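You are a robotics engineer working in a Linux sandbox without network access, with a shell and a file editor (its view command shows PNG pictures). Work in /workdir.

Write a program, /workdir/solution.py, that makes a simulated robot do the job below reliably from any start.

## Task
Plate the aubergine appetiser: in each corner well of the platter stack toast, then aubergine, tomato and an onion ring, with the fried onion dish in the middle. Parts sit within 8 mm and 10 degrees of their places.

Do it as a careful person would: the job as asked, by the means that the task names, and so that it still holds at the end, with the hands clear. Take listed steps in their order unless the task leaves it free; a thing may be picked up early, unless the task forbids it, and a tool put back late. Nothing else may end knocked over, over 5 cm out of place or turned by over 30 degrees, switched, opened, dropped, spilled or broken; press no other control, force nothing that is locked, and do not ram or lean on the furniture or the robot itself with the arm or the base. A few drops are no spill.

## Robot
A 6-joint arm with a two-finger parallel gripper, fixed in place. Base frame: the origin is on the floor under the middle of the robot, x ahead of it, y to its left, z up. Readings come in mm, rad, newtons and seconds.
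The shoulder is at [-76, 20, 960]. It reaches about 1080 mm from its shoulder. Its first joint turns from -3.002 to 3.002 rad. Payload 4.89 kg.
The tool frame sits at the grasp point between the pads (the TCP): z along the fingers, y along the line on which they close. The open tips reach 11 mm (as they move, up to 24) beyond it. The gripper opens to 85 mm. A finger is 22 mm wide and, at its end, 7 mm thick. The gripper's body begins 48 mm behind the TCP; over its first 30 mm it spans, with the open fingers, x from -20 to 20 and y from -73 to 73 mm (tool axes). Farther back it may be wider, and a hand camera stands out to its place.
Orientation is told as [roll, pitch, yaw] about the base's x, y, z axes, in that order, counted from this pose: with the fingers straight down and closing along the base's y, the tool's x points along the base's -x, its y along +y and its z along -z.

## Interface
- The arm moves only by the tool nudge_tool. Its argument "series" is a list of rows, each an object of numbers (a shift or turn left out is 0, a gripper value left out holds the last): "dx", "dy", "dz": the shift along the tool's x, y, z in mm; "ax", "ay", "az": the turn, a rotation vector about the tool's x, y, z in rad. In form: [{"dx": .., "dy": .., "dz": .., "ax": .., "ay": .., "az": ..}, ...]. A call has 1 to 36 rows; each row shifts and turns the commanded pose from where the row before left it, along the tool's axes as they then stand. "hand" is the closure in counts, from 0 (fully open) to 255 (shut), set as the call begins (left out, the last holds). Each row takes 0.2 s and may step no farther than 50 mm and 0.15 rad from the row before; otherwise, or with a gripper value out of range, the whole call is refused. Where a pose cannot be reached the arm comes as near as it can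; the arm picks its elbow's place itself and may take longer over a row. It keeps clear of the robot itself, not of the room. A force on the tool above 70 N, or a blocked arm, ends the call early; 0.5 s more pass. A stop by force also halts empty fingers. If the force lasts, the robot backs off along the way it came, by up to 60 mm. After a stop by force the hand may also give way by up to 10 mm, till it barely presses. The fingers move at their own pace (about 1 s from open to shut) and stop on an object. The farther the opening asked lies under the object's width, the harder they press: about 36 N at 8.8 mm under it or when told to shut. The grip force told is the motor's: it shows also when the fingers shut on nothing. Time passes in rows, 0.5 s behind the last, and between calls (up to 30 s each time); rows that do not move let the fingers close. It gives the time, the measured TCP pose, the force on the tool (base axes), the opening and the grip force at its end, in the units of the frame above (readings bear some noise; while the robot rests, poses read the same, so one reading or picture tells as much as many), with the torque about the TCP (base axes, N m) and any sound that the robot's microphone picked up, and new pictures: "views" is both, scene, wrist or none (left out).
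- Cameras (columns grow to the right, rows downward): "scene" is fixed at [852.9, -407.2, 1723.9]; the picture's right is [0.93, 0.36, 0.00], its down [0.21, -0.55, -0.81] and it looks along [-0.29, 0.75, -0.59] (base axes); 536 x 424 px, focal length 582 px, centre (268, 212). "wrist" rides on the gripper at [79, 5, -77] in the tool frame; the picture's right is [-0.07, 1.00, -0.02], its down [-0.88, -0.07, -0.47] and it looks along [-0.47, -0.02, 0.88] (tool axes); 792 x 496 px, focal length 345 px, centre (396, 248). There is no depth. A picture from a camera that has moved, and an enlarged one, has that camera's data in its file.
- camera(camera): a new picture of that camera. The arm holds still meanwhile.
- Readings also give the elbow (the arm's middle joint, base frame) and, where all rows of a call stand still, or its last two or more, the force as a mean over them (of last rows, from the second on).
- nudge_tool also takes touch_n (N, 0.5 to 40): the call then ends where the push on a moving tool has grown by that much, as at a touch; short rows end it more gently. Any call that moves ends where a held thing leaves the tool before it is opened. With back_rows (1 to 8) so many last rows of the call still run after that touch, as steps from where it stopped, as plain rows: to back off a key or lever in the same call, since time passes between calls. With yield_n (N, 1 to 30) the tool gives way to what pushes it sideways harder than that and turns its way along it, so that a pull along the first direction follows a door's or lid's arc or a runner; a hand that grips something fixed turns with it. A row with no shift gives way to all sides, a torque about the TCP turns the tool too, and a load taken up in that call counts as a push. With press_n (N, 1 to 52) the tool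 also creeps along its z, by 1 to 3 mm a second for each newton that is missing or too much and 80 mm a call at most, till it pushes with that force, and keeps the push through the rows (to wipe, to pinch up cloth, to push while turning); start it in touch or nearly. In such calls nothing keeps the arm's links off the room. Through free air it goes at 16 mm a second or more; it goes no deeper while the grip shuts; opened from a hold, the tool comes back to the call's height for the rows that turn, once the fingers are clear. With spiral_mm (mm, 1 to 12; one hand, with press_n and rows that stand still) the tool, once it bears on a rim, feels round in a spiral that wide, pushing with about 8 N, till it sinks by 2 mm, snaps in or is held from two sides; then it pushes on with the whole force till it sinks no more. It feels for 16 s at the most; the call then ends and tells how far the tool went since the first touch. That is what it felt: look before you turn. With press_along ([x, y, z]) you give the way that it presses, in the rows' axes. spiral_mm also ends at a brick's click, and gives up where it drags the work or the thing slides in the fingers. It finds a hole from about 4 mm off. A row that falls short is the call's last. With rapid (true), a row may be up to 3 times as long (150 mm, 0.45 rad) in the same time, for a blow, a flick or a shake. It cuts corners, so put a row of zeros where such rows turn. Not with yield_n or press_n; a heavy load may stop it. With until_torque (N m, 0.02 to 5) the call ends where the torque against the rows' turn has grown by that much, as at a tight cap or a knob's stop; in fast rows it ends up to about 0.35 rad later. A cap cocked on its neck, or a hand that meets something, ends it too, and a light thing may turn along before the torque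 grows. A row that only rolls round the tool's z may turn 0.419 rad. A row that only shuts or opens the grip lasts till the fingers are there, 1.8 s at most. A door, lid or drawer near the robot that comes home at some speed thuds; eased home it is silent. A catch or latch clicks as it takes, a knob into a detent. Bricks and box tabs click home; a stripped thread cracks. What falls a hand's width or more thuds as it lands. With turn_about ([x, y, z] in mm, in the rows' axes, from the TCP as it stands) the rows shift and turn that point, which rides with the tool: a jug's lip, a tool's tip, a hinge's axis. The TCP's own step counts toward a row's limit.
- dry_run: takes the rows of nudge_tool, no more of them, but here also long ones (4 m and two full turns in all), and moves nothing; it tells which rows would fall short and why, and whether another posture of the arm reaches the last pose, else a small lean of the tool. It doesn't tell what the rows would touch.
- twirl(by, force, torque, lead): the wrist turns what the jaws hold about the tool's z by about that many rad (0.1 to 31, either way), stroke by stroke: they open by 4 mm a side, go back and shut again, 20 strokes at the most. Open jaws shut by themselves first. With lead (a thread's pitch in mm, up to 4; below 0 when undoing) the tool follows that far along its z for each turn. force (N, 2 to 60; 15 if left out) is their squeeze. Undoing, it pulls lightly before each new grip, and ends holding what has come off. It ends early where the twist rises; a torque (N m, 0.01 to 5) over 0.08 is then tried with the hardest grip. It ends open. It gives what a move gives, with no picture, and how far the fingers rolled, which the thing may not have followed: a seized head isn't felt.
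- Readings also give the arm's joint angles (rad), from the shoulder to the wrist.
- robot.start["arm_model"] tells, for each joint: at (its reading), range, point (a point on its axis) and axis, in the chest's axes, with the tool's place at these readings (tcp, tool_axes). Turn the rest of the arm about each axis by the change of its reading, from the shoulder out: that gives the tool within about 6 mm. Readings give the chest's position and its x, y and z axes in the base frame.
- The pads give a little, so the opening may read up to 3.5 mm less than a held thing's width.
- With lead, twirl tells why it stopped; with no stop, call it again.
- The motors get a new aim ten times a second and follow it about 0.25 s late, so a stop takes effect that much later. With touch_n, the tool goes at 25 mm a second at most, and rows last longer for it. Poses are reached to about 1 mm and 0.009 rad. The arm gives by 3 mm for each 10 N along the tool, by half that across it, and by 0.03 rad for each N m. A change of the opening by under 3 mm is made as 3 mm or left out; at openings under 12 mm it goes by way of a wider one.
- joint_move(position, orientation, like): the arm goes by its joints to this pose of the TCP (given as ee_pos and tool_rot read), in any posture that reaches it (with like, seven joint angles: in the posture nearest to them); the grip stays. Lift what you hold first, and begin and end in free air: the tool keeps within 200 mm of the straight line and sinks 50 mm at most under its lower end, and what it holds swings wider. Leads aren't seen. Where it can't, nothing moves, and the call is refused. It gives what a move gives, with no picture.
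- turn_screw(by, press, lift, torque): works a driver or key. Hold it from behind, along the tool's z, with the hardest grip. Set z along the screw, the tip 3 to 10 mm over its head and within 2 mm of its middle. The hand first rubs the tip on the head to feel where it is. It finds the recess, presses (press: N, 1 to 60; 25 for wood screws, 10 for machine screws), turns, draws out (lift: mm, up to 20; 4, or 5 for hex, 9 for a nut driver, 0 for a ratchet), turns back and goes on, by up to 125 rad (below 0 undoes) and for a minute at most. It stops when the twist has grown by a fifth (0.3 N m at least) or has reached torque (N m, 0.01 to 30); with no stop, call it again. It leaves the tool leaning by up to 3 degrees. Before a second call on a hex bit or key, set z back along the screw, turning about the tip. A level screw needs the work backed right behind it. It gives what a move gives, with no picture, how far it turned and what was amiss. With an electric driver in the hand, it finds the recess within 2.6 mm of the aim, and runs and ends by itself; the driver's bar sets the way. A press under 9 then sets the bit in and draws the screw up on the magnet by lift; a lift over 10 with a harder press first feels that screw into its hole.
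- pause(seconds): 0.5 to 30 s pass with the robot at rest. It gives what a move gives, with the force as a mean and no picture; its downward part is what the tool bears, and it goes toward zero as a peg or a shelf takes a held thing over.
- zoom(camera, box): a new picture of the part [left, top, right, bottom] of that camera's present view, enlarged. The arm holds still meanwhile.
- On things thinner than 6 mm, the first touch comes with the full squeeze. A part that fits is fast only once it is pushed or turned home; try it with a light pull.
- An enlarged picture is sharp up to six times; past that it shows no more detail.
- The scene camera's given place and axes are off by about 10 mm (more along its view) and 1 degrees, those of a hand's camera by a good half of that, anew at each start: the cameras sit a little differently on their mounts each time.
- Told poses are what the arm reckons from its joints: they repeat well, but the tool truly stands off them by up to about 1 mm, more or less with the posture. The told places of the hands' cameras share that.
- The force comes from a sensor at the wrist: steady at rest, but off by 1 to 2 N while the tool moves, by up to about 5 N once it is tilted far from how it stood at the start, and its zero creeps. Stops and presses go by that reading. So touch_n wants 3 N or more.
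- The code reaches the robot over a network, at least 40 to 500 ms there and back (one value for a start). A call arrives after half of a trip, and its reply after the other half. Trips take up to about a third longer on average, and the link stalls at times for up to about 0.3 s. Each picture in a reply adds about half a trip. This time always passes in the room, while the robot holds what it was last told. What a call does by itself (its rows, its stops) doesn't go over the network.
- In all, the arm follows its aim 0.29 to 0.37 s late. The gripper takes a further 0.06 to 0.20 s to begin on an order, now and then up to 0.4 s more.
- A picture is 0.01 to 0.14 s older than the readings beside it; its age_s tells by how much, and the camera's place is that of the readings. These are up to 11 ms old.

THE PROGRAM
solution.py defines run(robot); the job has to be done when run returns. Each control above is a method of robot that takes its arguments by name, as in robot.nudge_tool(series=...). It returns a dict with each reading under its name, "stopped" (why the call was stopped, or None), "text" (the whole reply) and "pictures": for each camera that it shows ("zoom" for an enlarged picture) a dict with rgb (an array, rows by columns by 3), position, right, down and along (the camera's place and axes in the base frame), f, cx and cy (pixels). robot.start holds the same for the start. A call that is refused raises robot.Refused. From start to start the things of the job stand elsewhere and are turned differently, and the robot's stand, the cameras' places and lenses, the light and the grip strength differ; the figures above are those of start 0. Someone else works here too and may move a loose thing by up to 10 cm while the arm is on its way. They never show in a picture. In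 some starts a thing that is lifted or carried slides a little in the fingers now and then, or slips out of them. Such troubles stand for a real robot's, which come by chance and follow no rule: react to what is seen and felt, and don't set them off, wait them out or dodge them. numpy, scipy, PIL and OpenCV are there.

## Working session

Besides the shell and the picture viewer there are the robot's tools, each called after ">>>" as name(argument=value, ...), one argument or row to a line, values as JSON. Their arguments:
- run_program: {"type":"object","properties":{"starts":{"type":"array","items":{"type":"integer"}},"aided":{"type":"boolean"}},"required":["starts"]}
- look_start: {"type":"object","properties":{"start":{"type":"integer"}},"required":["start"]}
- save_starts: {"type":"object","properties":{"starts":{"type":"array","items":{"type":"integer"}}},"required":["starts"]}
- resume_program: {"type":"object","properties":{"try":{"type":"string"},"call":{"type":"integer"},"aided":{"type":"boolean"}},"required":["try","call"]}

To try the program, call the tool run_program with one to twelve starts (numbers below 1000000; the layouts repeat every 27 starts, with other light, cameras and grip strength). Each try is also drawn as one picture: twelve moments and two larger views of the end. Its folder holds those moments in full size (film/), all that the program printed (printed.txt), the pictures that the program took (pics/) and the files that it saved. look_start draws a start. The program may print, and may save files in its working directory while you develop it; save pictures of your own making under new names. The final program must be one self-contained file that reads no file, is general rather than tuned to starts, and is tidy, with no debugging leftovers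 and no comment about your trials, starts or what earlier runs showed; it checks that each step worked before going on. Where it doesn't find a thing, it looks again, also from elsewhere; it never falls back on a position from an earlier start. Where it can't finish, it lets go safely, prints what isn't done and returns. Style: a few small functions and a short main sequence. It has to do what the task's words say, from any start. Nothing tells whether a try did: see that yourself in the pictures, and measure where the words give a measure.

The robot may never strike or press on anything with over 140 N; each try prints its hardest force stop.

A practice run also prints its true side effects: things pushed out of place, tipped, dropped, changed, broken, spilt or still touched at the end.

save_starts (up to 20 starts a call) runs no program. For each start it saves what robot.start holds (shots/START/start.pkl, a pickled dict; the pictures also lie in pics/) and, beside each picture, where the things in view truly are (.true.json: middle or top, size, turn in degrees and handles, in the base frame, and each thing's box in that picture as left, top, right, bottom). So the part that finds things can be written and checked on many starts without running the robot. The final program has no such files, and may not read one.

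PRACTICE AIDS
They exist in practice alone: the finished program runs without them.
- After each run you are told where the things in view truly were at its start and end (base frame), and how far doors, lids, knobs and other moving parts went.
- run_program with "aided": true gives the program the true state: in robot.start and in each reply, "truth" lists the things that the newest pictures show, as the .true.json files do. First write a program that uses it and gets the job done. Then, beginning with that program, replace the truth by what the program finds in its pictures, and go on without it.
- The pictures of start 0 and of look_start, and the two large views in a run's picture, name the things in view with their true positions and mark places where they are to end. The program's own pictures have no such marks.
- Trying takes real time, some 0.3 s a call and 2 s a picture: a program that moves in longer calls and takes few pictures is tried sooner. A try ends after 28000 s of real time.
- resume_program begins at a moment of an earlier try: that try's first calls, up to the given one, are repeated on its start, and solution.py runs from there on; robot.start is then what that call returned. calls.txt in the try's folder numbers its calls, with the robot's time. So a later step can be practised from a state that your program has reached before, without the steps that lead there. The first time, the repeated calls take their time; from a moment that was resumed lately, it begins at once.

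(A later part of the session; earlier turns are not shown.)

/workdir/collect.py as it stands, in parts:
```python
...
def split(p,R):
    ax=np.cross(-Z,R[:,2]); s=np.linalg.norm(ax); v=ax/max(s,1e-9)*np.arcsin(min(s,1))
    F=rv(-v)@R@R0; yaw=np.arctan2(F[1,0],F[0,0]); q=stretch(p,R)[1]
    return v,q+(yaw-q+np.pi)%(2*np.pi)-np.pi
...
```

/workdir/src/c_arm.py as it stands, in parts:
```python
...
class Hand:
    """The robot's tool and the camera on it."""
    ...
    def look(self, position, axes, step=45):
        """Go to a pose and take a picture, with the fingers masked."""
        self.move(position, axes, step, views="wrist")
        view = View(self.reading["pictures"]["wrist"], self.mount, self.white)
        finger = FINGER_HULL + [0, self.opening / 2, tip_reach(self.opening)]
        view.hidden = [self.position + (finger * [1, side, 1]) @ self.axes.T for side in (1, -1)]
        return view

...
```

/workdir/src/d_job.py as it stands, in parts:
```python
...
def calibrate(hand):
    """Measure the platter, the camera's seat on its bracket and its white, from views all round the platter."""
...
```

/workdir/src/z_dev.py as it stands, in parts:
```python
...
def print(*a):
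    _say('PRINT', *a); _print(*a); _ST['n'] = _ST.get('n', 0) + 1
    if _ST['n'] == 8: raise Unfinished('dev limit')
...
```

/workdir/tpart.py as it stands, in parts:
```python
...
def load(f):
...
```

```bash
cd /workdir && ls runs/008_start23 && cut -c1-330 runs/008_start23/events.txt | head -220
```

```text
calls.txt
events.txt
film
film.png
log.pkl
pics
printed.txt
solution.py
[9|p9] CAL [260.9 698.4 871.8] 54.4 0.966 [ 0.8 -2.7 17.7] [-0.3  0.4 -0.3] 0.24
[12|p12] INSPECT [260.6 698.4] 0 strays [] 
[20|p20] SURVEY 17 tomat [475.9 638.4 875.4] t0 s1.00; tomat [574.8 553.7 875.3] t0 s1.00; tomat [606.8 440.9 875.1] t3 s1.00; onion [525.8 519.  874.5] t0 s1.00; auber [101.9 795.6 878. ] t0 s1.00; auber [ 32.9 796.4 877.9] t1 s1.00; auber [-31.7 821.7 878. ] t0 s1.00; toast [ 64.  867.1 879.9] t1 s1.00; toast [143.4 899.4 880.
[23|p23] MEASURE toast [144.2 899.4 879.8] t1 s1.00 shift [ 0.8 -0.  -0.8] 2608
[23|p23] GRASP lean 0.1 gap 5.0 post [789.9   1.3  -2.6] bite 9.2 crowd 0.0
[25|p24] ONEVIEW 1.0 [-0.2  0.4  0.1] [-1.3 -0.2 -0.1] 1.0
[27|p24] FEEL [-0.2  0.7 -0.2] [-0.1, 0.6, 1.1] 0.0
[28|p24] SQUEEZE 52.2 50.5 7.5 [0.0, 0.5, 2.4]
[32|p25] ONEVIEW 0.3 [-0.6  0.3  0.2] [-1.9 -0.1 -0.2] 0.84
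[34|p25] FEEL [ 0.4 -0.1  0.4] [0.2, 0.7, 1.2] 7.1
[41|p28] INSPECT [260.7 698.5] 1 strays [] toa:0.8/-0.7/0/1.00
[44|p31] MEASURE toast [ 64.3 867.4 879.7] t1 s1.00 shift [ 0.3  0.3 -0.1] 2636
[44|p31] GRASP lean 0.0 gap 5.0 post [779.8   1.4  -1.4] bite 9.2 crowd 0.0
[46|p32] ONEVIEW 1.0 [-0.3 -0.  -0. ] [-0.5 -0.5  0. ] 1.0
[48|p32] FEEL [0.1 0.6 0.8] [-0.1, 1.4, 1.6] 0.1
[49|p32] SQUEEZE 52.2 50.5 8.6 [-0.3, 1.3, 3.9]
[53|p33] ONEVIEW 0.3 [-0.8  0.3 -0.2] [-0.6 -0.8  0. ] 0.84
[55|p33] FEEL [-0.3  0.2 -0.2] [0.0, 0.5, 1.2] 8.1
[62|p36] INSPECT [260.9 698.5] 2 strays [] toa:0.7/-0.4/0/0.99 toa:0.6/-0.1/1/0.99
[65|p39] MEASURE toast [ 15.5 913.3 879.8] t1 s1.00 shift [ 0.2 -0.4  0.2] 2181
[65|p39] GRASP lean 0.2 gap 5.0 post [787.3   1.4  -2.2] bite 9.2 crowd 0.0
[67|p40] ONEVIEW 1.0 [-0.3  0.1  0. ] [-1.3 -0.5 -0.2] 1.0
[69|p40] FEEL [-0.   0.4 -0.5] [0.1, 0.8, 0.9] 0.0
[70|p40] SQUEEZE 52.2 50.5 7.0 [0.4, 1.4, 0.8]
[74|p41] ONEVIEW 0.3 [-0.2  0.4  0.5] [-1.4 -0.9 -0.3] 0.88
[76|p41] FEEL [-0.   0.   0.2] [0.2, 1.3, 1.6] 6.7
[83|p44] INSPECT [260.6 698.5] 3 strays [] toa:0.7/-0.4/1/1.00 toa:0.5/-0.3/1/0.99 toa:0.9/-0.4/0/0.97
[86|p47] MEASURE toast [-103.7  931.8  880. ] t1 s1.00 shift [0.2 0.1 0.3] 1036
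[86|p47] GRASP lean 0.3 gap 5.0 post [787.5   1.6  -2.6] bite 9.2 crowd 0.0
[88|p48] ONEVIEW 1.0 [-0.3  0.2  0. ] [-1.7 -0.4 -0.5] 1.0
[90|p48] FEEL [-0.   0.7  0.1] [0.6, 1.5, 0.9] 0.0
[91|p48] SQUEEZE 52.2 50.5 8.3 [0.6, 0.7, 1.0]
[96|p49] ONEVIEW 0.3 [1.  0.3 2.1] [-4.4 -0.1 -1.2] 0.69
[98|p49] STOPPED stopped in row 6: the force on the tool changed by as much as was asked; the commanded pos [0.0, 0.5, 0.9]
[98|p49] FEEL [-0.  -0.6  2.1] [0.0, 0.5, 0.9] 7.0
[106|p53] INSPECT [260.7 698.4] 4 strays [] toa:0.8/-0.6/1/1.00 toa:2.0/-0.6/0/1.00 toa:0.6/-0.4/1/0.98 toa:1.0/-0.5/1/0.98
[109|p56] MEASURE auber [102.3 795.9 877.7] t0 s1.00 shift [ 0.4  0.4 -0.3] 1724
[109|p56] GRASP lean 0.0 gap 5.0 post [707.1   1.3  -1.3] bite 9.2 crowd 0.0
[111|p57] ONEVIEW 1.0 [-0.4 -0.  -0.1] [-0.2  0.1  0. ] 1.0
[113|p57] FEEL [-0.6  0.3  0.4] [0.6, 0.2, 0.6] 0.0
[114|p57] SQUEEZE 48.3 46.9 7.6 [0.7, 0.8, 1.6]
[118|p58] ONEVIEW 0.3 [-0.6  0.1 -0.1] [-0.3 -0.3  0. ] 0.81
[122|p60] ONEVIEW 0.3 [-0.2  0.3  0.2] [-0.  0. -0.] 0.81
[126|p62] ONEVIEW 0.3 [-0.2  0.4  0.1] [ 0.2 -0.  -0. ] 0.81
[128|p63] PRINT Trying again: the platter's line is not to be seen
[130|p64] ONEVIEW 0.3 [-0.7  0.4 -0.2] [-0.5 -0.2  0. ] 0.81
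[132|p64] FEEL [ 0.4 -0.4  0. ] [0.2, 0.6, 1.2] 7.6
[139|p67] INSPECT [260.6 698.4] 4 strays [] toa:1.8/-0.7/0/1.00 toa:0.9/-0.6/0/0.99 toa:0.6/-0.4/1/0.99 toa:1.1/-0.2/0/0.96
[142|p70] MEASURE auber [144.  898.9 878. ] t0 s1.00 shift [-0.2 -0.5  0.2] 1372
[142|p70] GRASP lean 0.1 gap 5.0 post [788.4   1.3  -2.5] bite 9.2 crowd 0.0
[144|p71] ONEVIEW 1.0 [-0.4  0.4 -0. ] [-0.6 -0.  -0.1] 1.0
[146|p71] FEEL [-0.2  0.1 -0.3] [0.2, 1.0, 0.0] 0.1
[147|p71] SQUEEZE 48.3 46.5 9.4 [0.8, 0.8, 1.4]
[151|p72] ONEVIEW 0.3 [-0.7  0.2 -0.1] [-1.   0.  -0.1] 0.81
[153|p72] FEEL [0.2 0.1 0.2] [0.6, 0.7, 1.0] 9.8
[160|p75] INSPECT [260.6 698.2] 5 strays [] toa:0.6/-0.5/1/1.00 toa:1.8/-0.7/0/1.00 toa:1.1/-0.8/0/0.99 aub:0.8/-0.5/0/0.98
[163|p78] MEASURE auber [ 32.9 796.5 878.2] t0 s1.00 shift [-0.   0.1  0.3] 757
[163|p78] GRASP lean 0.0 gap 5.0 post [708.    1.4  -1.4] bite 9.2 crowd 0.0
[165|p79] ONEVIEW 1.0 [-0.2  0.1  0.1] [-0.3 -0.   0. ] 1.0
[167|p79] FEEL [0.6 0.1 0.3] [1.0, 1.0, 1.0] 0.1
[168|p79] SQUEEZE 48.3 46.9 8.4 [0.8, 1.6, 1.8]
[172|p80] ONEVIEW 0.3 [-0.3  0.2  0. ] [-0.5 -0.2  0. ] 0.81
[174|p80] FEEL [ 0.1  0.2 -0.1] [0.6, 1.1, 1.1] 7.5
[181|p83] INSPECT [260.7 698.1] 6 strays [] toa:1.9/-0.3/0/1.00 aub:0.7/-0.2/0/1.00 aub:0.7/-0.3/0/0.98 toa:1.0/-0.5/0/0.96
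[184|p86] MEASURE auber [-31.6 822.1 878. ] t0 s1.00 shift [0.  0.4 0. ] 411
[184|p86] GRASP lean 0.0 gap 5.0 post [735.2   1.5  -1.4] bite 9.2 crowd 0.0
[186|p87] ONEVIEW 1.0 [-0.3  0.2  0.1] [-0.5  0.2 -0. ] 1.0
[188|p87] FEEL [-0.5  0.8  0.1] [0.2, 0.3, 1.7] 0.0
[189|p87] SQUEEZE 48.3 46.5 8.4 [0.3, 0.5, 2.7]
[193|p88] ONEVIEW 0.3 [-0.3  0.6  0.2] [-0.8  0.   0. ] 0.81
[197|p90] ONEVIEW 0.3 [-0.2  0.2  0.2] [ 0.2  0.2 -0. ] 0.81
[201|p92] ONEVIEW 0.3 [-0.4  0.3  0. ] [-0.  -0.1 -0. ] 0.78
[203|p93] PRINT Trying again: the platter's line is not to be seen
[205|p94] ONEVIEW 0.3 [-0.4  0.2  0. ] [-0.9  0.3  0. ] 0.81
[207|p94] FEEL [-0.4  0.2  0.4] [0.4, 1.5, 0.9] 7.9
[214|p97] INSPECT [260.7 698.2] 6 strays [] toa:1.9/-0.5/0/1.00 toa:1.1/-0.5/1/0.99 aub:0.7/-0.2/0/0.98 aub:0.7/-0.1/0/0.98
[217|p100] MEASURE auber [ 63.4 867.8 877.8] t0 s1.00 shift [-0.8  0.4  0. ] 342
[217|p100] GRASP lean 0.0 gap 5.0 post [775.1   1.4  -1.4] bite 9.2 crowd 0.0
[219|p101] ONEVIEW 1.0 [-0.5 -0.1 -0.2] [-0.2  0.2  0. ] 1.0
[221|p101] FEEL [ 0.5  0.4 -0.4] [0.4, 0.9, 2.1] 0.0
[222|p101] SQUEEZE 48.3 46.5 7.3 [0.1, 0.8, 2.1]
[226|p102] ONEVIEW 0.3 [-0.8  0.1 -0.3] [-0.6  0.1  0. ] 0.81
[230|p104] ONEVIEW 0.3 [0.1 0.2 0.3] [ 0.3  0.  -0. ] 0.81
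[234|p106] ONEVIEW 0.3 [-0.2  0.6  0.1] [ 0.1 -0.2  0. ] 0.81
[236|p107] PRINT Trying again: the platter's line is not to be seen
[238|p108] ONEVIEW 0.3 [-0.4  0.4  0. ] [-0.7  0.1  0. ] 0.78
[240|p108] FEEL [-0.3 -5.1  0.5] [0.4, 0.8, 1.2] 7.4
[247|p111] INSPECT [260.8 698.2] 6 strays [] toa:2.0/-0.2/1/1.00 aub:0.7/-0.2/0/0.98 toa:1.1/-0.7/1/0.95 aub:0.6/-0.0/0/0.95
[250|p114] MEASURE auber [ 14.4 908.9 878.2] t0 s1.00 shift [-1.  -4.4  0.4] 651
[250|p114] GRASP lean 0.1 gap 5.0 post [790.9   1.5  -2.9] bite 9.2 crowd 0.0
[252|p115] ONEVIEW 1.0 [-0.2  0.3  0.1] [-0.4  0.  -0. ] 1.0
[254|p115] FEEL [ 0.1 -0.2  0.1] [0.2, 1.1, 0.7] 0.1
[255|p115] SQUEEZE 48.3 46.5 7.7 [-0.1, 1.1, 1.4]
[259|p116] ONEVIEW 0.3 [-0.6  0.6 -0. ] [-1.1 -0.3 -0.1] 0.69
[261|p116] FEEL [-0.1  0.5  0.4] [0.6, 1.0, 1.8] 6.9
[268|p119] INSPECT [260.7 698.5] 7 strays [] toa:2.1/-0.4/1/1.00 aub:0.4/-0.1/0/0.99 aub:0.5/-0.3/0/0.99 aub:0.5/0.2/1/0.91
[271|p122] MEASURE auber [-140.8  823.8  877.1] t23 s1.00 shift [-0.2  0.4  0. ] 90
[271|p122] GRASP lean 0.1 gap 5.0 post [676.    1.7  -1.1] bite 9.2 crowd 0.0
[273|p123] ONEVIEW 1.0 [-0.4  0.1 -0.1] [-0.7  0.2 -0.1] 1.0
[275|p123] FEEL [-0.4  0.  -0.1] [1.0, 0.9, 1.5] 0.0
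[276|p123] SQUEEZE 48.3 46.5 8.0 [1.2, 0.9, 2.4]
[280|p124] ONEVIEW 0.3 [-0.6  0.5 -0. ] [-1.   0.1 -0.1] 0.84
[282|p124] FEEL [-0.   0.3  0.5] [0.1, 0.8, 1.3] 7.9
[289|p127] INSPECT [260.8 698.2] 8 strays [] aub:0.7/-0.3/0/1.00 aub:0.6/-0.2/0/0.99 aub:0.8/-0.3/0/0.97 aub:0.7/-0.1/1/0.92
[292|p130] MEASURE tomat [476.2 637.4 875.9] t2 s1.00 shift [ 0.3 -1.   0.6] 1925
[292|p130] GRASP lean 0.0 gap 5.0 post [677.1   0.8  -0.3] bite 7.7 crowd 0.0
[294|p131] ONEVIEW 1.0 [ 0.1  0.2 -0. ] [ 0.3 -0.1  0. ] 1.0
[296|p131] FEEL [ 0.2  0.8 -0.4] [-0.2, 0.5, 1.7] 0.1
[298|p131] SQUEEZE 43.5 37.3 4.3 [-1.1, 1.1, 4.6]
[302|p132] ONEVIEW 0.3 [0.2 0.1 0.5] [-0.5 -0.3  0. ] 0.5
[306|p134] ONEVIEW 0.3 [0.1 0.1 0.4] [-0.3  0.2  0. ] 0.53
[310|p136] ONEVIEW 0.3 [ 1.7 -0.1  1.9] [-3.5 -0.1  0.1] 0.47
[312|p137] PRINT Trying again: the platter's line is not to be seen
[314|p138] ONEVIEW 0.3 [1.8 0.1 2.2] [-4.1 -0.2  0.2] 0.41
[316|p138] FEEL [  5.9 -37.2   5.4] [0.0, 0.7, 0.8] 3.6
[323|p141] INSPECT [260.9 698.1] 8 strays [] aub:0.8/-0.6/0/0.98 aub:0.9/-0.7/0/0.98 aub:0.8/-0.9/0/0.96 aub:0.7/0.0/0/0.92
[326|p144] MEASURE tomat [428.5 480.9 871.4] t11 s1.00 shift [-0.1  0.2 -1.1] 2140
[326|p144] GRASP lean 0.0 gap 5.0 post [465.5   0.7  -0.4] bite 7.7 crowd 0.0
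[328|p145] ONEVIEW 1.0 [-0.  -0.  -0.1] [ 0.7 -0.3  0. ] 1.0
[330|p145] FEEL [-0.1 -0.2 -0.2] [0.8, 0.8, 0.9] 0.0
[332|p145] STOPPED stopped in row 4: the held thing left the tool; the commanded pose is now the measured one [0.7, 0.5, 0.5]
[333|p145] SQUEEZE 43.5 33.7 4.2 [0.5, 0.2, 1.7]
[337|p146] ONEVIEW 0.3 [ 0.1 -0.1  0.3] [-0.3 -0.2 -0. ] 0.44
[341|p148] ONEVIEW 0.3 [0.2 0.2 0.4] [-0.4 -0.5 -0. ] 0.44
[345|p150] ONEVIEW 0.3 [0.2 0.2 0.3] [ 0.  -0.9  0. ] 0.44
[347|p151] PRINT Trying again: the platter's line is not to be seen
[349|p152] ONEVIEW 0.3 [0.2 0.1 0.5] [-0.9  0.2  0. ] 0.31
[351|p152] FEEL [-0.6  0.3  0.5] [0.1, 0.2, 1.9] 3.7
[358|p155] INSPECT [260.7 698.1] 8 strays [] aub:0.8/-0.3/0/0.99 aub:0.8/-0.4/0/0.98 aub:0.8/-0.5/0/0.97 aub:0.7/-0.7/1/0.93
[361|p158] MEASURE tomat [100.1 797.9 874.8] t16 s0.77 shift [-2.3  2.  -0.9] 828
[361|p158] GRASP lean 0.0 gap 5.0 post [779.6   1.4  -1.5] bite 7.7 crowd 0.0
[363|p159] ONEVIEW 1.0 [0.4 0.7 0.6] [-1.4 -1.4  0. ] 0.25
[363|p159] PRINT Trying again: the tomato has moved
[370|p162] INSPECT [260.7 698.2] 8 strays [] aub:0.8/-0.2/0/0.99 aub:0.7/-0.2/0/0.99 aub:0.7/-0.0/0/0.97 aub:0.7/0.0/0/0.92
[373|p165] MEASURE tomat [100.3 797.3 875.9] t17 s0.73 shift [ 0.2 -0.6  1.1] 792
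[373|p165] GRASP lean 0.0 gap 5.0 post [782.1   1.4  -1.4] bite 7.7 crowd 0.0
[375|p166] ONEVIEW 1.0 [-0.3 -0.2  0.1] [-0.7  0.2  0. ] 0.29
[375|p166] PRINT Trying again: the tomato has moved
[382|p169] INSPECT [260.8 698.2] 8 strays [] aub:0.8/-0.5/0/1.00 aub:0.8/-0.5/0/0.99 aub:0.8/-0.4/0/0.98 aub:0.7/-0.3/2/0.91
[385|p172] MEASURE tomat [574.9 552.9 876.1] t1 s1.00 shift [ 0.1 -0.7  0.8] 1542
[385|p172] GRASP lean 0.0 gap 5.0 post [671.3   0.6  -2.3] bite 7.7 crowd 0.0
[387|p173] ONEVIEW 1.0 [-0.2  0.1  0.1] [-0.9 -0.4  0. ] 1.0
[389|p173] FEEL [-0.1  0.1  0.3] [1.1, 0.1, 1.0] 0.1
[391|p173] STOPPED stopped in row 4: the held thing left the tool; the commanded pose is now the measured one [0.0, 0.9, 1.4]
[392|p173] STOPPED stopped in row 4: the held thing left the tool; the commanded pose is now the measured one [-0.1, 0.5, 1.7]
[392|p173] SQUEEZE 43.5 35.6 0.7 [-0.1, 0.5, 1.7]
[392|p173] PRINT Trying again: the fingers missed the tomato
[392|p173] PRINT Not finished (dev limit); 9 parts are not in place.
[392|p173] CPU 124
```

```bash
cd /workdir && cat off.py t1.py mont.py; nproc; free -g
```

```text
import sys,glob,json,time,pickle,os
exec(''.join(open('src/'+f).read() for f in ('a_head.py','b_vision.py','c_arm.py','d_job.py')))
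np.set_printoptions(precision=1,suppress=True,linewidth=200)
def ps(p): return f"{p.kind.name[:5]} {p.top} t{np.degrees(length(tilt_to(p.normal))):.0f} s{p.support:.2f}"
def pic(f):
    p={k:np.array(v) if isinstance(v,list) else v for k,v in json.load(open(f[:-3]+'json')).items()}; p['rgb']=cv2.imread(f)[...,::-1].copy(); return p
def draw(views,parts,centre,name='pics/m.png',k=3,size=500):
    out=[]
    for v in views:
        c=v.pixels(centre); M=np.array([[k,0,size/2-k*c[0]],[0,k,size/2-k*c[1]]]); im=cv2.warpAffine(v.picture['rgb'],M,(size,size),flags=cv2.INTER_CUBIC)
        for p in parts:
            for u in v.pixels(p.top+p.kind.far[0]*p.scale*circle(40)@turn(tilt_to(p.normal)).T)@M[:,:2]+M[:,2]:
                cv2.circle(im,tuple(np.clip(u,-999,9999).round().astype(int).tolist()),1,{'toa':(255,255,255),'aub':(255,0,255),'tom':(0,255,0),'oni':(0,0,255),'fri':(0,255,255)}[p.kind.name[:3]],-1)
        out.append(im)
    out=np.hstack(out)
    if name: cv2.imwrite(name,out[...,::-1])
    return out
def cloud(V,c,span,C=None):
    if C is None: C=edge_points(V,c,span)
    im=cv2.resize(np.nan_to_num(V[1].sample(grid(c,span,1.))*110).clip(0,255),(500,500)).astype(np.uint8); col=cv2.applyColorMap(np.arange(256,dtype=np.uint8)[None],cv2.COLORMAP_TURBO)[0][:,::-1]
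    for p in C-c: cv2.circle(im,(int(250+p[0]*250/span),int(250+p[1]*250/span)),1,col[int(np.clip((p[2]+22)*2.3,0,255))].tolist(),-1)
    return im
from off import *
F=sorted(glob.glob('runs/007_start21/pics/*_wrist.png'))
s=pickle.load(open('shots/21/start.pkl','rb')); v0=View(pic(F[0])); R0=Rotation.from_euler('xyz',s['tool_rot']).as_matrix()@FINGERS_DOWN
S=[]
for f in F[2:9]:
    v=View(pic(f)); o=sight_platter(v,np.array([500,630,870.]),280,[.98],(0,1,3,4)); S.append((v,o[1]))
pl,m,e=fit_mount(S,o[0]); white=np.median(np.vstack([v.picture['rgb'][tuple(px.round().astype(int).T[::-1])] for v,px in S]),0)
def view(i):
    p=pic(F[i]); r=View(p); R=r.axes@v0.axes.T@R0; pos=r.eye+r.axes@v0.axes.T@(s['ee_pos']-v0.eye)
    v=View(p,m,white); fi=FINGER_HULL+[0,42.5,tip_reach(85)]; v.hidden=[pos+(fi*[1,k,1])@R.T for k in(1,-1)]; return v
if __name__=='__main__':
    print(pl,m,e)
    E=[np.array(json.load(open(f[:-3]+'json'))['position']) for f in F]
    I=[i for i in range(9,len(F)-1) if apart(E[i],pl[:3])<20 and abs(E[i][2]-pl[2]-240)<15]; print(I)
    for i in I[4:9]:
        V=[view(j) for j in (i-1,i,i+1)]; t=time.time(); P=[p for p in find_parts(V,pl,pl[:3],130,places(pl)) if on_platter(p,pl)]; t1=time.time()
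        [track_platter(v,pl) for v in V]; t2=time.time(); C=edge_points(V,pl[:3],170)
        print(i,[ps(p) for p in P],round(t1-t,1),round(t2-t1,1),round(time.time()-t2,1))
        if i==I[6]: a=draw(V,P,places(pl)[0].top,k=4); CC=C; VV=V
    im=np.zeros((500,1500,3),np.uint8); col=cv2.applyColorMap(np.arange(256,dtype=np.uint8)[None],cv2.COLORMAP_TURBO)[0][:,::-1]
    for p in CC-pl[:3]: cv2.circle(im,(int(250+p[0]*1.45),int(250+p[1]*1.45)),1,col[int(np.clip((p[2]+22)*2.3,0,255))].tolist(),-1)
    im[:,500:1000]=cv2.resize(np.nan_to_num(VV[1].sample(grid(pl[:3],172,1.))*170).clip(0,255),(500,500))
    print(np.histogram(CC[:,2]-pl[2],np.arange(-25,95,10))[0])
    cv2.imwrite('pics/m.png',np.vstack([a,im])[...,::-1])
import sys
from PIL import Image
out,cols,scale=sys.argv[1],int(sys.argv[2]),float(sys.argv[3])
ims=[Image.open(f).convert('RGB') for f in sys.argv[4:]]
ims=[i.resize((int(i.width*scale),int(i.height*scale)),Image.LANCZOS) for i in ims]
w=max(i.width for i in ims);h=max(i.height for i in ims)
W=Image.new('RGB',(w*cols,h*((len(ims)+cols-1)//cols)))
for k,i in enumerate(ims): W.paste(i,(w*(k%cols),h*(k//cols)))
W.save(out)
2
               total        used        free      shared  buff/cache   available
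Mem:               3           0           3           0           0           3
Swap:              0           0           0
```

```bash
cd /workdir && cut -c1-330 runs/008_start6/events.txt | grep -v -e ONEVIEW -e GRASP | tail -75; ls runs/008_start6/pics | head -8; cat runs/008_start23/printed.txt
```

```text
[84|p48] SQUEEZE 55.6 53.6 4.9 [0.1, 0.0, 1.5]
[90|p49] FEEL [ 0.3 -0.3 -0.2] [0.0, 0.0, 0.4] 4.9
[97|p52] INSPECT [562.6 428.7] 3 strays [] toa:0.7/-1.0/0/1.00 toa:0.5/0.1/0/0.99 toa:0.5/0.0/1/0.92
[100|p55] MEASURE toast [339.4 736.6 889.3] t0 s1.00 shift [-0.5 -0.1 -0.2] 1954
[104|p56] FEEL [0.3 0.1 0.3] [-0.1, 0.4, 0.3] 0.2
[105|p56] SQUEEZE 55.6 52.8 5.8 [-0.1, 0.5, 1.5]
[111|p57] FEEL [ 0.  -0.2  0.4] [-0.2, 0.3, 0.2] 5.1
[118|p60] INSPECT [562.7 428.6] 4 strays [] toa:0.8/-0.7/0/0.99 toa:0.4/0.2/0/0.99 toa:0.4/0.1/1/0.95 toa:0.9/-0.4/1/0.95
[121|p63] MEASURE auber [748.8 295.3 887.4] t0 s1.00 shift [ 0.2  0.8 -0.7] 3124
[125|p64] FEEL [ 0.3  0.2 -0.3] [-0.2, 0.3, 0.3] 0.1
[126|p64] SQUEEZE 51.5 49.8 6.7 [-0.3, 0.4, 1.3]
[140|p70] PRINT Trying again: the platter's line is not to be seen
[144|p71] FEEL [ 0.2  0.6 -0.1] [-0.2, 0.1, 1.3] 6.7
[151|p74] INSPECT [562.7 428.5] 4 strays [] toa:0.8/-0.8/0/0.99 toa:0.4/0.1/0/0.98 toa:0.9/-0.5/1/0.96 toa:0.5/0.1/1/0.93
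[154|p77] MEASURE auber [516.  599.8 887.5] t0 s1.00 shift [-0.6  0.   0.4] 2103
[158|p78] FEEL [0.8 0.6 0.3] [-0.1, 0.2, 0.5] 0.0
[159|p78] SQUEEZE 51.5 48.6 7.3 [-0.2, 0.1, 0.8]
[165|p79] FEEL [ 0.5 -0.5 -0.2] [-0.4, 0.2, 0.2] 7.3
[172|p82] INSPECT [562.8 428.6] 5 strays [] aub:1.3/-0.8/1/1.00 toa:0.4/0.0/0/0.98 toa:0.9/-0.5/1/0.96 toa:0.5/-0.1/1/0.93
[175|p85] MEASURE auber [390.4 625.4 887.5] t1 s1.00 shift [-0.4 -0.2 -0. ] 1018
[179|p86] FEEL [-0.3 -0.  -0.6] [-0.2, -0.2, 0.1] 0.1
[180|p86] SQUEEZE 51.5 49.0 6.4 [0.0, 0.2, 1.0]
[186|p87] FEEL [-0.  -0.4 -0.2] [-0.8, 0.0, -0.1] 6.2
[193|p90] INSPECT [562.6 428.7] 6 strays [] aub:1.4/-0.6/1/1.00 aub:1.1/0.1/0/0.98 toa:0.5/-0.1/1/0.93 toa:1.1/-0.2/1/0.92
[196|p93] MEASURE auber [304.5 635.2 886.4] t19 s1.00 shift [-0.6 -0.4  0. ] 819
[200|p94] FEEL [-0.  -0.1 -0.5] [-0.1, -0.2, -0.1] 0.1
[201|p94] SQUEEZE 51.5 49.8 7.4 [0.1, -1.0, 0.7]
[207|p95] FEEL [0.5 0.  0.1] [-0.7, 0.5, 0.2] 7.3
[214|p98] INSPECT [562.6 428.7] 7 strays [] aub:1.6/-0.5/1/0.99 aub:1.2/0.3/0/0.97 aub:0.4/-0.0/1/0.91 toa:1.1/-0.3/1/0.91
[217|p101] MEASURE auber [249.9 712.7 885. ] t15 s1.00 shift [-0.6 -0.6  0.2] 366
[221|p102] FEEL [ 0.1  0.4 -0.1] [0.1, -0.9, 0.2] 0.1
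[222|p102] SQUEEZE 51.5 49.8 6.6 [0.0, -0.5, 1.1]
[228|p103] FEEL [ 0.1  0.3 -0.5] [-0.3, -0.1, 0.6] 5.7
[235|p106] INSPECT [562.7 428.6] 8 strays [] aub:1.4/-0.4/0/1.00 aub:1.1/-0.2/1/1.00 aub:1.1/0.3/1/0.97 aub:0.5/1.0/1/0.93
[238|p109] MEASURE tomat [684.3 309.3 885.4] t4 s1.00 shift [-0.1  0.3 -0.9] 2397
[242|p110] FEEL [-0.2  0.5  0.1] [-0.1, 0.4, 0.8] 0.0
[244|p110] SQUEEZE 46.3 39.1 3.8 [-0.4, 0.0, 1.9]
[250|p111] FEEL [-0.   0.4  0.3] [-0.6, -0.1, 0.4] 3.2
[257|p114] INSPECT [562.7 428.6] 9 strays [] aub:1.2/-0.3/1/1.00 aub:1.0/0.2/1/0.99 tom:1.1/-0.9/3/0.99 aub:0.5/1.2/1/0.93
[260|p117] MEASURE tomat [764.9 193.  886.3] t5 s1.00 shift [ 0.1  0.5 -0.2] 2393
[264|p118] FEEL [ 0.3 -0.6 -0.4] [0.3, 0.5, 0.4] 0.0
[266|p118] SQUEEZE 46.3 39.1 4.6 [0.0, 0.4, 1.7]
[272|p119] FEEL [0.4 0.  0.7] [-0.8, -0.2, 0.8] 3.4
[279|p122] INSPECT [562.6 428.7] 10 strays [] aub:1.1/-0.4/1/1.00 tom:0.9/-0.9/3/0.98 tom:0.5/-0.1/6/0.98 aub:0.5/0.8/1/0.95
[282|p125] MEASURE tomat [678.6  98.2 885.5] t3 s1.00 shift [-0.1  0.3 -0.9] 2557
[286|p126] FEEL [-0.1  0.2  0.4] [0.2, 0.1, 0.3] 0.0
[288|p126] SQUEEZE 46.3 39.1 4.0 [0.1, 0.0, 3.7]
[294|p127] FEEL [-0.7 -0.4  0.2] [-0.1, 0.1, 0.7] 3.5
[301|p130] INSPECT [562.8 428.6] 10 strays ['tomat [476.9 444.9 912.1] t6 s1.00'] aub:1.1/-0.3/1/1.00 tom:1.6/-0.2/3/0.99 tom:1.1/-1.0/3/0.97
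[304|p133] PRINT Trying again: the tomato is not where it was seen
[310|p136] INSPECT [562.7 428.6] 11 strays [] aub:1.0/-0.2/1/1.00 tom:1.5/-0.0/2/0.99 tom:0.6/-0.1/5/0.98 tom:1.0/-0.9/3/0.97
[313|p139] MEASURE tomat [356.2 845.1 884.9] t4 s0.99 shift [-0.8 -0.1  0. ] 1298
[317|p140] FEEL [-0.6  0.1 -0.1] [0.0, 0.4, 0.8] 0.1
[319|p140] SQUEEZE 46.3 39.1 4.1 [0.0, 0.7, 3.3]
[325|p141] FEEL [-0.2 -0.8  0.8] [0.0, 0.5, -0.3] 3.8
[332|p144] INSPECT [562.7 428.6] 11 strays ['tomat [476.7 445.  912. ] t6 s1.00'] tom:1.0/-1.0/3/0.97 tom:1.8/0.2/5/0.97 tom:1.3/-1.3/2/0.89
[335|p147] PRINT Trying again: the tomato is not where it was seen
[341|p150] INSPECT [562.7 428.5] 11 strays ['tomat [476.9 444.8 912.4] t6 s0.99'] tom:1.7/0.1/4/0.99 tom:0.8/-0.5/3/0.96 tom:1.5/-0.7/2/0.93
[344|p153] PRINT Trying again: the tomato is not where it was seen
[350|p156] INSPECT [562.6 428.7] 11 strays ['tomat [476.7 444.8 912.5] t7 s1.00'] tom:1.5/0.7/2/1.00 tom:0.9/-0.3/3/0.98 tom:1.7/-0.9/3/0.90
[353|p159] PRINT Trying again: the tomato is not where it was seen
[359|p162] INSPECT [562.6 428.6] 11 strays ['tomat [476.8 445.  912.1] t6 s1.00'] tom:1.0/-0.7/3/0.98 tom:1.5/0.4/3/0.97 tom:1.5/-1.0/3/0.92
[362|p165] PRINT Trying again: the tomato is not where it was seen
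[368|p168] INSPECT [562.6 428.6] 12 strays [] tom:1.6/-0.2/3/1.00 tom:0.9/-0.8/3/0.98 tom:0.5/0.1/6/0.98 tom:1.6/-0.9/2/0.93
[371|p171] MEASURE onion [595.2 219.1 881.6] t21 s1.00 shift [-0.3 -0.4  0.6] 1706
[375|p172] FEEL [-0.2 -0.4  0. ] [0.3, -1.7, 0.0] 0.0
[376|p172] STOPPED stopped in row 4: the held thing left the tool; the commanded pose is now the measured one [0.0, -1.7, 0.2]
[376|p172] SQUEEZE 37.1 33.4 8.8 [0.0, -1.7, 0.2]
[382|p173] FEEL [0.2 0.2 0.5] [-0.2, -0.5, 0.6] 9.1
[389|p176] INSPECT [562.6 428.5] 12 strays ['tomat [476.8 444.8 912. ] t6 s0.97'] tom:1.6/-0.4/4/0.98 oni:0.2/-0.9/1/0.93 tom:1.5/-1.7/3/0.91
[392|p179] PRINT Trying again: the tomato is not where it was seen
[398|p182] INSPECT [562.8 428.5] 12 strays ['tomat [476.8 444.8 912.1] t6 s1.00'] tom:1.6/0.2/3/0.98 oni:0.2/-0.9/1/0.93 tom:1.5/-1.1/2/0.92
[401|p185] PRINT Trying again: the tomato is not where it was seen
[401|p185] PRINT Not finished (dev limit); 5 parts are not in place.
[401|p185] CPU 150
000_scene.json
000_scene.png
000_wrist.json
000_wrist.png
001_scene.json
001_scene.png
002_wrist.json
002_wrist.png
Trying again: the platter's line is not to be seen
Trying again: the platter's line is not to be seen
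Trying again: the platter's line is not to be seen
Trying again: the platter's line is not to be seen
Trying again: the platter's line is not to be seen
Trying again: the tomato has moved
Trying again: the tomato has moved
Trying again: the fingers missed the tomato
Not finished (dev limit); 9 parts are not in place.
```

```bash
cd /workdir && cut -c1-260 runs/008_start21/events.txt | grep -e SQUEEZE -e PRINT -e STOPPED -e 'ONEVIEW 0.3' -e tomat
```

```text
[20|p20] SURVEY 16 toast [641.  538.  882.9] t1 s1.00; auber [665.1 398.2 881.3] t1 s1.00; tomat [673.2 456.6 879.2] t2 s1.00; onion [585.3 509.2 878.2] t1 s1.00; onion [633.5 337.1 878.1] t3 s1.00; onion [572.8 398.4 877.8] t1 s1.00; tomat [271.4 761.8 878.6]
[28|p24] SQUEEZE 53.0 51.1 4.9 [0.3, 0.6, 0.6]
[32|p25] ONEVIEW 0.3 [-0.5 -0.2 -0. ] [-0.6  0.3  0. ] 0.84
[49|p32] SQUEEZE 53.0 51.4 6.2 [0.4, 0.4, 0.8]
[53|p33] ONEVIEW 0.3 [-0.3  0.   0.2] [-1.4 -0.3  0. ] 0.84
[71|p41] SQUEEZE 53.0 51.4 5.9 [-0.2, 0.1, 0.6]
[75|p42] ONEVIEW 0.3 [-0.4 -0.   0.3] [-1.9 -0.6 -0.3] 0.88
[92|p49] SQUEEZE 53.0 51.1 4.6 [0.1, 0.4, 0.7]
[96|p50] ONEVIEW 0.3 [ 0.1 -0.3  0.4] [-0.1  0.1 -0.1] 0.84
[113|p57] SQUEEZE 49.1 47.6 5.4 [0.5, 0.1, 0.4]
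[117|p58] ONEVIEW 0.3 [-0.3 -0.3  0.2] [-1.2  0.1  0. ] 0.81
[134|p65] SQUEEZE 49.1 47.6 5.3 [0.4, -0.1, 0.5]
[138|p66] ONEVIEW 0.3 [-0.  -0.2  0.3] [-0.4  0.4  0. ] 0.81
[155|p73] SQUEEZE 49.1 47.2 6.0 [-0.3, 0.6, 0.5]
[159|p74] ONEVIEW 0.3 [ 0.2 -0.2  0.6] [-0.8 -0.2 -0.2] 0.88
[177|p86] PRINT Trying again: the toast is not where it was seen
[191|p93] SQUEEZE 49.1 47.6 5.3 [0.4, 0.4, 0.7]
[195|p94] ONEVIEW 0.3 [-0.2 -0.2  0.2] [-0.4  0.5 -0. ] 0.81
[207|p100] MEASURE tomat [673.1 456.8 878.7] t1 s1.00 shift [-0.2  0.2 -0.4] 1824
[212|p101] STOPPED stopped in row 4: the held thing left the tool; the commanded pose is now the measured one [0.4, 0.4, -0.2]
[213|p101] SQUEEZE 44.2 38.1 3.5 [0.3, 0.5, 1.2]
[217|p102] ONEVIEW 0.3 [-0.3  0.1  0.4] [-2.6 -0.1  0.1] 0.5
[229|p108] MEASURE tomat [271.4 762.  879.1] t3 s1.00 shift [-0.1  0.1  0.5] 579
[236|p109] SQUEEZE 44.2 36.0 4.9 [0.2, -0.3, 0.0]
[240|p110] ONEVIEW 0.3 [-0.2 -0.   0.4] [-2.3 -0.2  0. ] 0.44
[252|p116] MEASURE tomat [269.4 856.6 878.9] t2 s1.00 shift [-0.3  0.1  0.4] 140
[258|p117] SQUEEZE 44.2 38.5 3.1 [0.3, 0.7, 2.1]
[262|p118] ONEVIEW 0.3 [-0.4 -0.1  0.5] [-2.6 -0.1 -0.2] 0.44
[274|p124] MEASURE tomat [672.  263.9 878.6] t8 s0.99 shift [-1.  -0.9  2.8] 2297
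[279|p125] STOPPED stopped in row 4: the held thing left the tool; the commanded pose is now the measured one [0.1, 0.1, 0.5]
[281|p125] SQUEEZE 44.2 36.4 5.2 [0.0, 0.4, -1.0]
[284|p125] STOPPED stopped in row 10: the held thing left the tool; the commanded pose is now the measured on [0.7, -0.2, -0.8]
[284|p125] PRINT Trying again: stopped in row 10: the held thing left the tool; the commanded pose is now the measured one
[296|p134] MEASURE tomat [625.7 478.6 879.1] t2 s1.00 shift [ 22.1 -71.1 -81.1] 2233
[302|p135] SQUEEZE 44.2 38.5 3.1 [0.2, 0.7, 0.6]
[306|p136] ONEVIEW 0.3 [-0.5  0.2  0.3] [-2.5 -0.4 -0.2] 0.5
[323|p143] SQUEEZE 35.4 33.6 4.3 [0.5, 0.4, 0.3]
[327|p144] ONEVIEW 0.3 [0.  0.2 0.1] [-0.1  0.5  0. ] 0.78
[344|p151] SQUEEZE 35.4 33.6 4.9 [0.3, 0.1, 0.1]
[348|p152] ONEVIEW 0.3 [-0.2 -0.1  0. ] [-0.1 -0.4  0. ] 0.91
[366|p159] SQUEEZE 35.4 30.8 7.2 [0.1, -0.2, 0.1]
[370|p160] ONEVIEW 0.3 [ 0.1 -0.3  0.2] [0.1 0.1 0. ] 0.75
[404|p183] SQUEEZE 35.4 30.8 6.8 [0.8, -0.2, -0.6]
[408|p184] ONEVIEW 0.3 [-0.6 -0.  -0.3] [-0.8 -0.4  0. ] 0.75
[420|p190] PRINT Trying again: the onion ring is not where it was seen
[434|p197] SQUEEZE 48.1 47.6 17.5 [0.5, -0.3, -0.5]
[438|p198] ONEVIEW 0.3 [ 0.  -0.5 -0.1] [0.6 1.3 0. ] 0.78
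[447|p201] PRINT The appetiser is plated.
```

```bash
cd /workdir && P=runs/008_start23/pics; python3 mont.py pics/m.png 3 0.66 $P/058_wrist.png $P/131_wrist.png $P/132_wrist.png $P/138_wrist.png $P/145_wrist.png $P/146_wrist.png $P/152_wrist.png $P/157_wrist.png $P/159_wrist.png; python3 - <<'E'
import pickle
s,L=pickle.load(open('/workdir/runs/008_start23/log.pkl','rb'))
for i in list(range(295,300))+list(range(312,319))+list(range(329,336))+list(range(349,353))+list(range(388,392)):
    n,k,r=L[i]; print(i+1,n,{a:b for a,b in k.items() if a!='series'},len(k.get('series',[])),r['clock'],r['ee_pos'],r['grip_width'],r['grip_force'],r['force'],(r['stopped'] or '')[:50])
print(L[331][2]['text'])
print(L[315][2]['text'])
E
```

```text
296 nudge_tool {'touch_n': 3} 8 717.3 [476.8, 638.3, 890.1] 54.1 0.1 [-0.2, 0.5, 1.7] 
297 nudge_tool {'hand': 137} 4 719.5 [476.9, 638.2, 890.7] 38.9 2.5 [-0.6, 1.5, 2.7] 
298 nudge_tool {'hand': 146} 4 721.2 [476.8, 638.2, 890.8] 37.3 4.3 [-1.1, 1.1, 4.6] 
299 nudge_tool {} 5 722.9 [477.5, 638.2, 909.8] 37.0 4.7 [-0.5, 0.5, 0.8] 
300 nudge_tool {} 6 724.9 [477.9, 638.1, 972.2] 37.0 4.0 [0.3, 1.2, 0.3] 
313 nudge_tool {} 14 750.8 [-91.9, 867.5, 971.3] 37.3 4.3 [-0.5, 0.2, 1.4] 
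314 nudge_tool {'views': 'wrist'} 5 752.6 [-94.8, 882.8, 915.5] 37.3 4.0 [0.6, 0.4, 0.7] 
315 nudge_tool {} 5 754.4 [-95.4, 886.4, 899.3] 37.3 4.1 [-0.4, 0.0, 0.8] 
316 nudge_tool {'touch_n': 3} 25 756.5 [-97.4, 894.9, 896.9] 37.3 3.6 [0.0, 0.7, 0.8] 
317 nudge_tool {'hand': 107} 2 758.0 [-97.3, 894.9, 896.9] 49.5 0.0 [0.1, 0.5, 0.8] 
318 nudge_tool {} 5 759.8 [-94.0, 882.7, 918.2] 49.5 0.0 [-0.6, 0.8, 0.2] 
319 nudge_tool {} 5 761.5 [-92.2, 868.7, 970.7] 49.5 0.1 [-0.4, 0.5, 0.3] 
330 nudge_tool {'touch_n': 3} 8 795.1 [426.5, 478.7, 885.5] 53.1 0.0 [0.8, 0.8, 0.9] 
331 nudge_tool {'hand': 137} 4 797.0 [426.6, 478.8, 886.0] 39.9 2.5 [1.6, 1.0, 2.6] 
332 nudge_tool {'hand': 146} 4 798.8 [426.3, 478.4, 885.7] 36.3 0.9 [0.7, 0.5, 0.5] stopped in row 4: the held thing left the tool; th
333 nudge_tool {'hand': 156} 4 800.5 [426.3, 478.4, 885.9] 33.7 4.2 [0.5, 0.2, 1.7] 
334 nudge_tool {} 5 802.2 [423.8, 475.7, 905.9] 33.7 4.0 [0.8, 0.6, 0.1] 
335 nudge_tool {} 6 804.2 [423.6, 475.3, 971.2] 33.7 3.7 [0.5, 0.0, 0.3] 
336 nudge_tool {} 13 807.5 [246.8, 779.0, 971.7] 33.7 3.7 [-0.2, 0.0, 0.8] 
350 nudge_tool {} 5 833.7 [102.0, 796.3, 898.9] 33.7 4.2 [0.4, 1.0, 1.1] 
351 nudge_tool {'touch_n': 3} 5 835.4 [101.4, 796.0, 891.6] 33.7 3.7 [0.1, 0.2, 1.9] 
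352 nudge_tool {'hand': 118} 2 837.0 [101.3, 796.0, 891.6] 46.5 0.1 [-0.2, 0.5, 1.5] 
353 nudge_tool {} 4 838.5 [101.2, 795.5, 911.8] 46.5 0.2 [-0.3, 0.6, 0.5] 
389 nudge_tool {'touch_n': 3} 8 934.1 [575.0, 553.2, 891.0] 53.1 0.1 [1.1, 0.1, 1.0] 
390 nudge_tool {'hand': 137} 4 936.1 [574.8, 553.3, 891.6] 39.9 1.8 [1.1, 0.5, 2.3] 
391 nudge_tool {'hand': 146} 4 937.8 [574.7, 553.4, 891.0] 37.0 1.3 [0.0, 0.9, 1.4] stopped in row 4: the held thing left the tool; th
392 nudge_tool {'hand': 156} 4 939.5 [574.7, 553.4, 891.4] 35.6 0.7 [-0.1, 0.5, 1.7] stopped in row 4: the held thing left the tool; th
clock: 798.8
ee_pos: [426.3, 478.4, 885.7]
tool_rot: [0.108, -0.153, 0.257]
force: [0.7, 0.5, 0.5]
mean force: [0.85, 0.29, 2.37]
wrist_torque: [-0.09, 0.1, 0.0]
grip_width: 36.3
grip_force: 0.9
joint angles: [0.677, 0.347, 0.0, 1.93, 2.463, 1.534, 0.417]
elbow: [168.1, 95.9, 1360.0]
joints allow a turn about the tool's z of: [2.618, -3.491]
chest position: [-0.0, -0.1, 960.1]
chest axes: [[1.0, 0.0, 0.0], [0.0, 1.0, 0.0], [0.0, 0.0, 1.0]]
stopped in row 4: the held thing left the tool; the commanded pose is now the measured one
clock: 756.5
ee_pos: [-97.4, 894.9, 896.9]
tool_rot: [0.005, -0.009, 0.724]
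force: [0.0, 0.7, 0.8]
wrist_torque: [-0.08, -0.02, -0.01]
grip_width: 37.3
grip_force: 3.6
joint angles: [1.597, 1.318, 0.0, 0.07, 1.396, 1.574, 0.874]
elbow: [42.1, 411.0, 1067.1]
out of reach, approached as far as the arm can: row 7 (row 7: joint 3 at its end (1 is at the shoulder); short by 4.0 mm and 0.0 rad)
joints allow a turn about the tool's z of: [2.094, -3.84]
chest position: [-0.0, -0.1, 960.1]
chest axes: [[1.0, 0.0, 0.0], [0.0, 1.0, 0.0], [0.0, 0.0, 1.0]]Traceback (most recent call last):
  File "/workdir/mont.py", line 4, in <module>
    ims=[Image.open(f).convert('RGB') for f in sys.argv[4:]]
         ~~~~~~~~~~^^^
    fp = builtins.open(filename, "rb")
FileNotFoundError: [Errno 2] No such file or directory: 'runs/008_start23/pics/058_wrist.png'
```

View /workdir/pics/m.png

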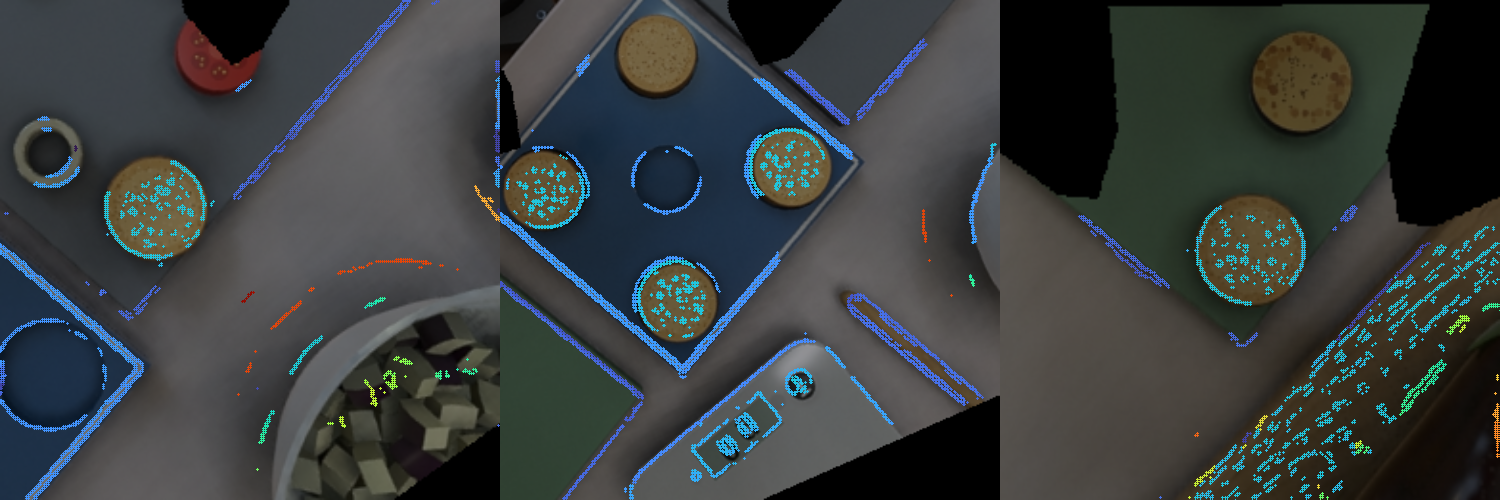

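```bash
cd /workdir && for r in 23 6 21; do ls runs/008_start$r/pics/*.png | xargs -n1 basename | sed 's/_wrist.png//' | tr '\n' ' '; echo; done; cat runs/008_start23/pics/003_wrist.json; ls runs/008_start23/film; head -20 runs/008_start23/calls.txt
```

```text
000_scene.png 000 001_scene.png 002 003 005 006 008 009 011 012 014 015 016 018 020 021 022 024 025 026 028 029 031 032 035 044 053 054 056 057 059 060 063 071 080 081 083 084 086 087 090 098 106 107 108 110 111 112 115 124 131 133 134 135 136 137 138 141 149 151 153 155 158 160 162 170 171 172 173 175 176 178 186 193 194 195 197 198 199 201 209 216 218 219 220 221 222 224 232 234 236 238 241 243 245 252 253 255 256 257 258 260 268 270 272 274 276 278 281 288 289 290 291 292 293 296 303 310 312 313 314 315 316 318 326 333 334 335 336 337 338 341 349 351 353 355 357 359 362 369 370 371 372 373 374 376 386 388 390 392 394 396 398 406 407 408 409 410 411 413 418 420 421 422 423 424 426 431 432 433 434 435 436 439 
000_scene.png 000 001_scene.png 002 003 005 006 008 009 011 012 014 015 016 018 020 021 022 024 025 026 028 029 031 032 035 045 047 050 053 055 064 066 067 068 069 071 072 075 083 086 088 096 098 099 100 101 103 104 106 115 122 124 125 126 127 128 131 139 147 148 149 150 151 153 155 163 165 167 169 172 174 176 184 185 186 187 188 190 192 200 207 208 209 210 212 213 215 223 230 231 232 233 235 236 238 245 253 254 255 256 257 258 261 268 276 277 278 279 280 281 283 292 299 300 301 302 304 305 307 315 323 324 325 326 327 328 330 339 346 347 348 349 350 351 355 356 358 359 360 361 363 371 379 380 381 382 383 384 388 389 390 391 392 393 398 399 400 401 402 403 407 408 409 410 411 412 416 418 419 420 421 422 424 431 438 439 441 442 443 444 448 449 450 451 452 453 
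000_scene.png 000 001_scene.png 002 003 005 006 008 009 011 012 014 015 016 018 020 021 022 024 025 026 028 029 031 032 035 044 053 055 056 057 059 060 063 072 080 082 083 084 085 087 088 090 099 107 108 109 110 112 113 115 123 131 132 133 135 136 137 140 147 155 156 157 159 160 161 163 171 179 180 181 182 183 184 187 194 202 203 204 205 206 208 209 210 211 212 213 214 218 220 221 222 223 224 226 234 241 243 244 245 246 247 249 258 265 266 267 268 270 271 273 282 290 291 292 293 294 295 297 306 313 314 315 316 318 319 321 333 335 336 337 338 339 340 341 342 344 353 360 361 362 363 364 365 367 375 382 383 384 385 386 387 390 397 404 405 406 407 408 409 412 420 427 428 429 430 431 432 433 435 436 437 438 439 440 441 442 443 444 445 446 447 449 450 452 460 467 468 469 470 471 473 477 478 479 480 481 482 484 491 499 500 501 
{"position": [206.1, 665.0, 1085.2], "right": [0.4935, -0.8695, 0.0226], "down": [-0.859, -0.4913, -0.144], "along": [0.1364, 0.0516, -0.9893], "f": 338.7, "cx": 396.0, "cy": 248.0, "age_s": 0.015}00_0s.png
01_39s.png
02_72s.png
03_109s.png
04_161s.png
05_228s.png
06_299s.png
07_415s.png
08_572s.png
09_751s.png
10_834s.png
11_939s.png
1 0.1 s camera
2 4.0 s nudge_tool
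3 10.4 s nudge_tool
4 14.5 s nudge_tool
5 18.6 s nudge_tool
6 21.7 s nudge_tool
7 25.7 s nudge_tool
8 29.4 s nudge_tool
9 32.7 s nudge_tool
10 34.8 s nudge_tool
11 36.8 s nudge_tool
12 38.8 s nudge_tool
13 46.0 s nudge_tool
14 47.8 s nudge_tool
15 49.6 s nudge_tool
16 51.3 s nudge_tool
17 53.1 s nudge_tool
18 54.9 s nudge_tool
19 56.7 s nudge_tool
20 58.5 s nudge_tool
```

```bash
cd /workdir && cat >> off.py <<'E'
class Replay:
    class Refused(Exception): pass
    def __init__(s,d):
        s.d=d; s.start,s.L=pickle.load(open(d+'/log.pkl','rb')); s.i=0
        s.F=[None]+[f for f in sorted(glob.glob(d+'/pics/*.png'),key=lambda f:int(os.path.basename(f).split('_')[0])) if not os.path.basename(f).startswith('000')]
        s.call={}; k=0
        for i,(n,a,r) in enumerate(s.L):
            for c in r['pictures']: k+=1; s.call[k]=i; r['pictures'][c]['k']=k
    def reply(s,i):
        r=dict(s.L[i][2]); r['pictures']={c:dict(p,rgb=cv2.imread(s.F[p['k']])[...,::-1].copy()) for c,p in r['pictures'].items()}; return r
    def nudge_tool(s,**k): s.i+=1; return s.reply(s.i-1)
    camera=pause=nudge_tool
class Run(Replay):
    def __init__(s,d):
        d=glob.glob('runs/'+d)[0]; super().__init__(d); s.hand=Hand(s)
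        if os.path.exists(d+'/cal.pkl'): s.pl,s.hand.mount,s.hand.white=pickle.load(open(d+'/cal.pkl','rb'))
        else:
            s.pl=calibrate(s.hand); pickle.dump((s.pl,s.hand.mount,s.hand.white),open(d+'/cal.pkl','wb'))
    def view(s,k):
        h=s.hand; h.reading=s.reply(s.call[k]); h.move=lambda *a,**b:None
        return h.look(None,None)
    def views(s,k,n=3): return [s.view(j) for j in range(k-n+1,k+1)]
    def mont(s,ks,cols=3,scale=.66,name='pics/m.png'): os.system(f"python3 mont.py {name} {cols} {scale} "+' '.join(s.F[k] for k in ks))
E
python3 - <<'E'
from off import *
r=Run('008_start23'); print(r.pl)
r.mont([58,131,132,138,145,146,152,157,159])
E
```

```text
[260.9 698.4 871.8   1.    1. ]
```

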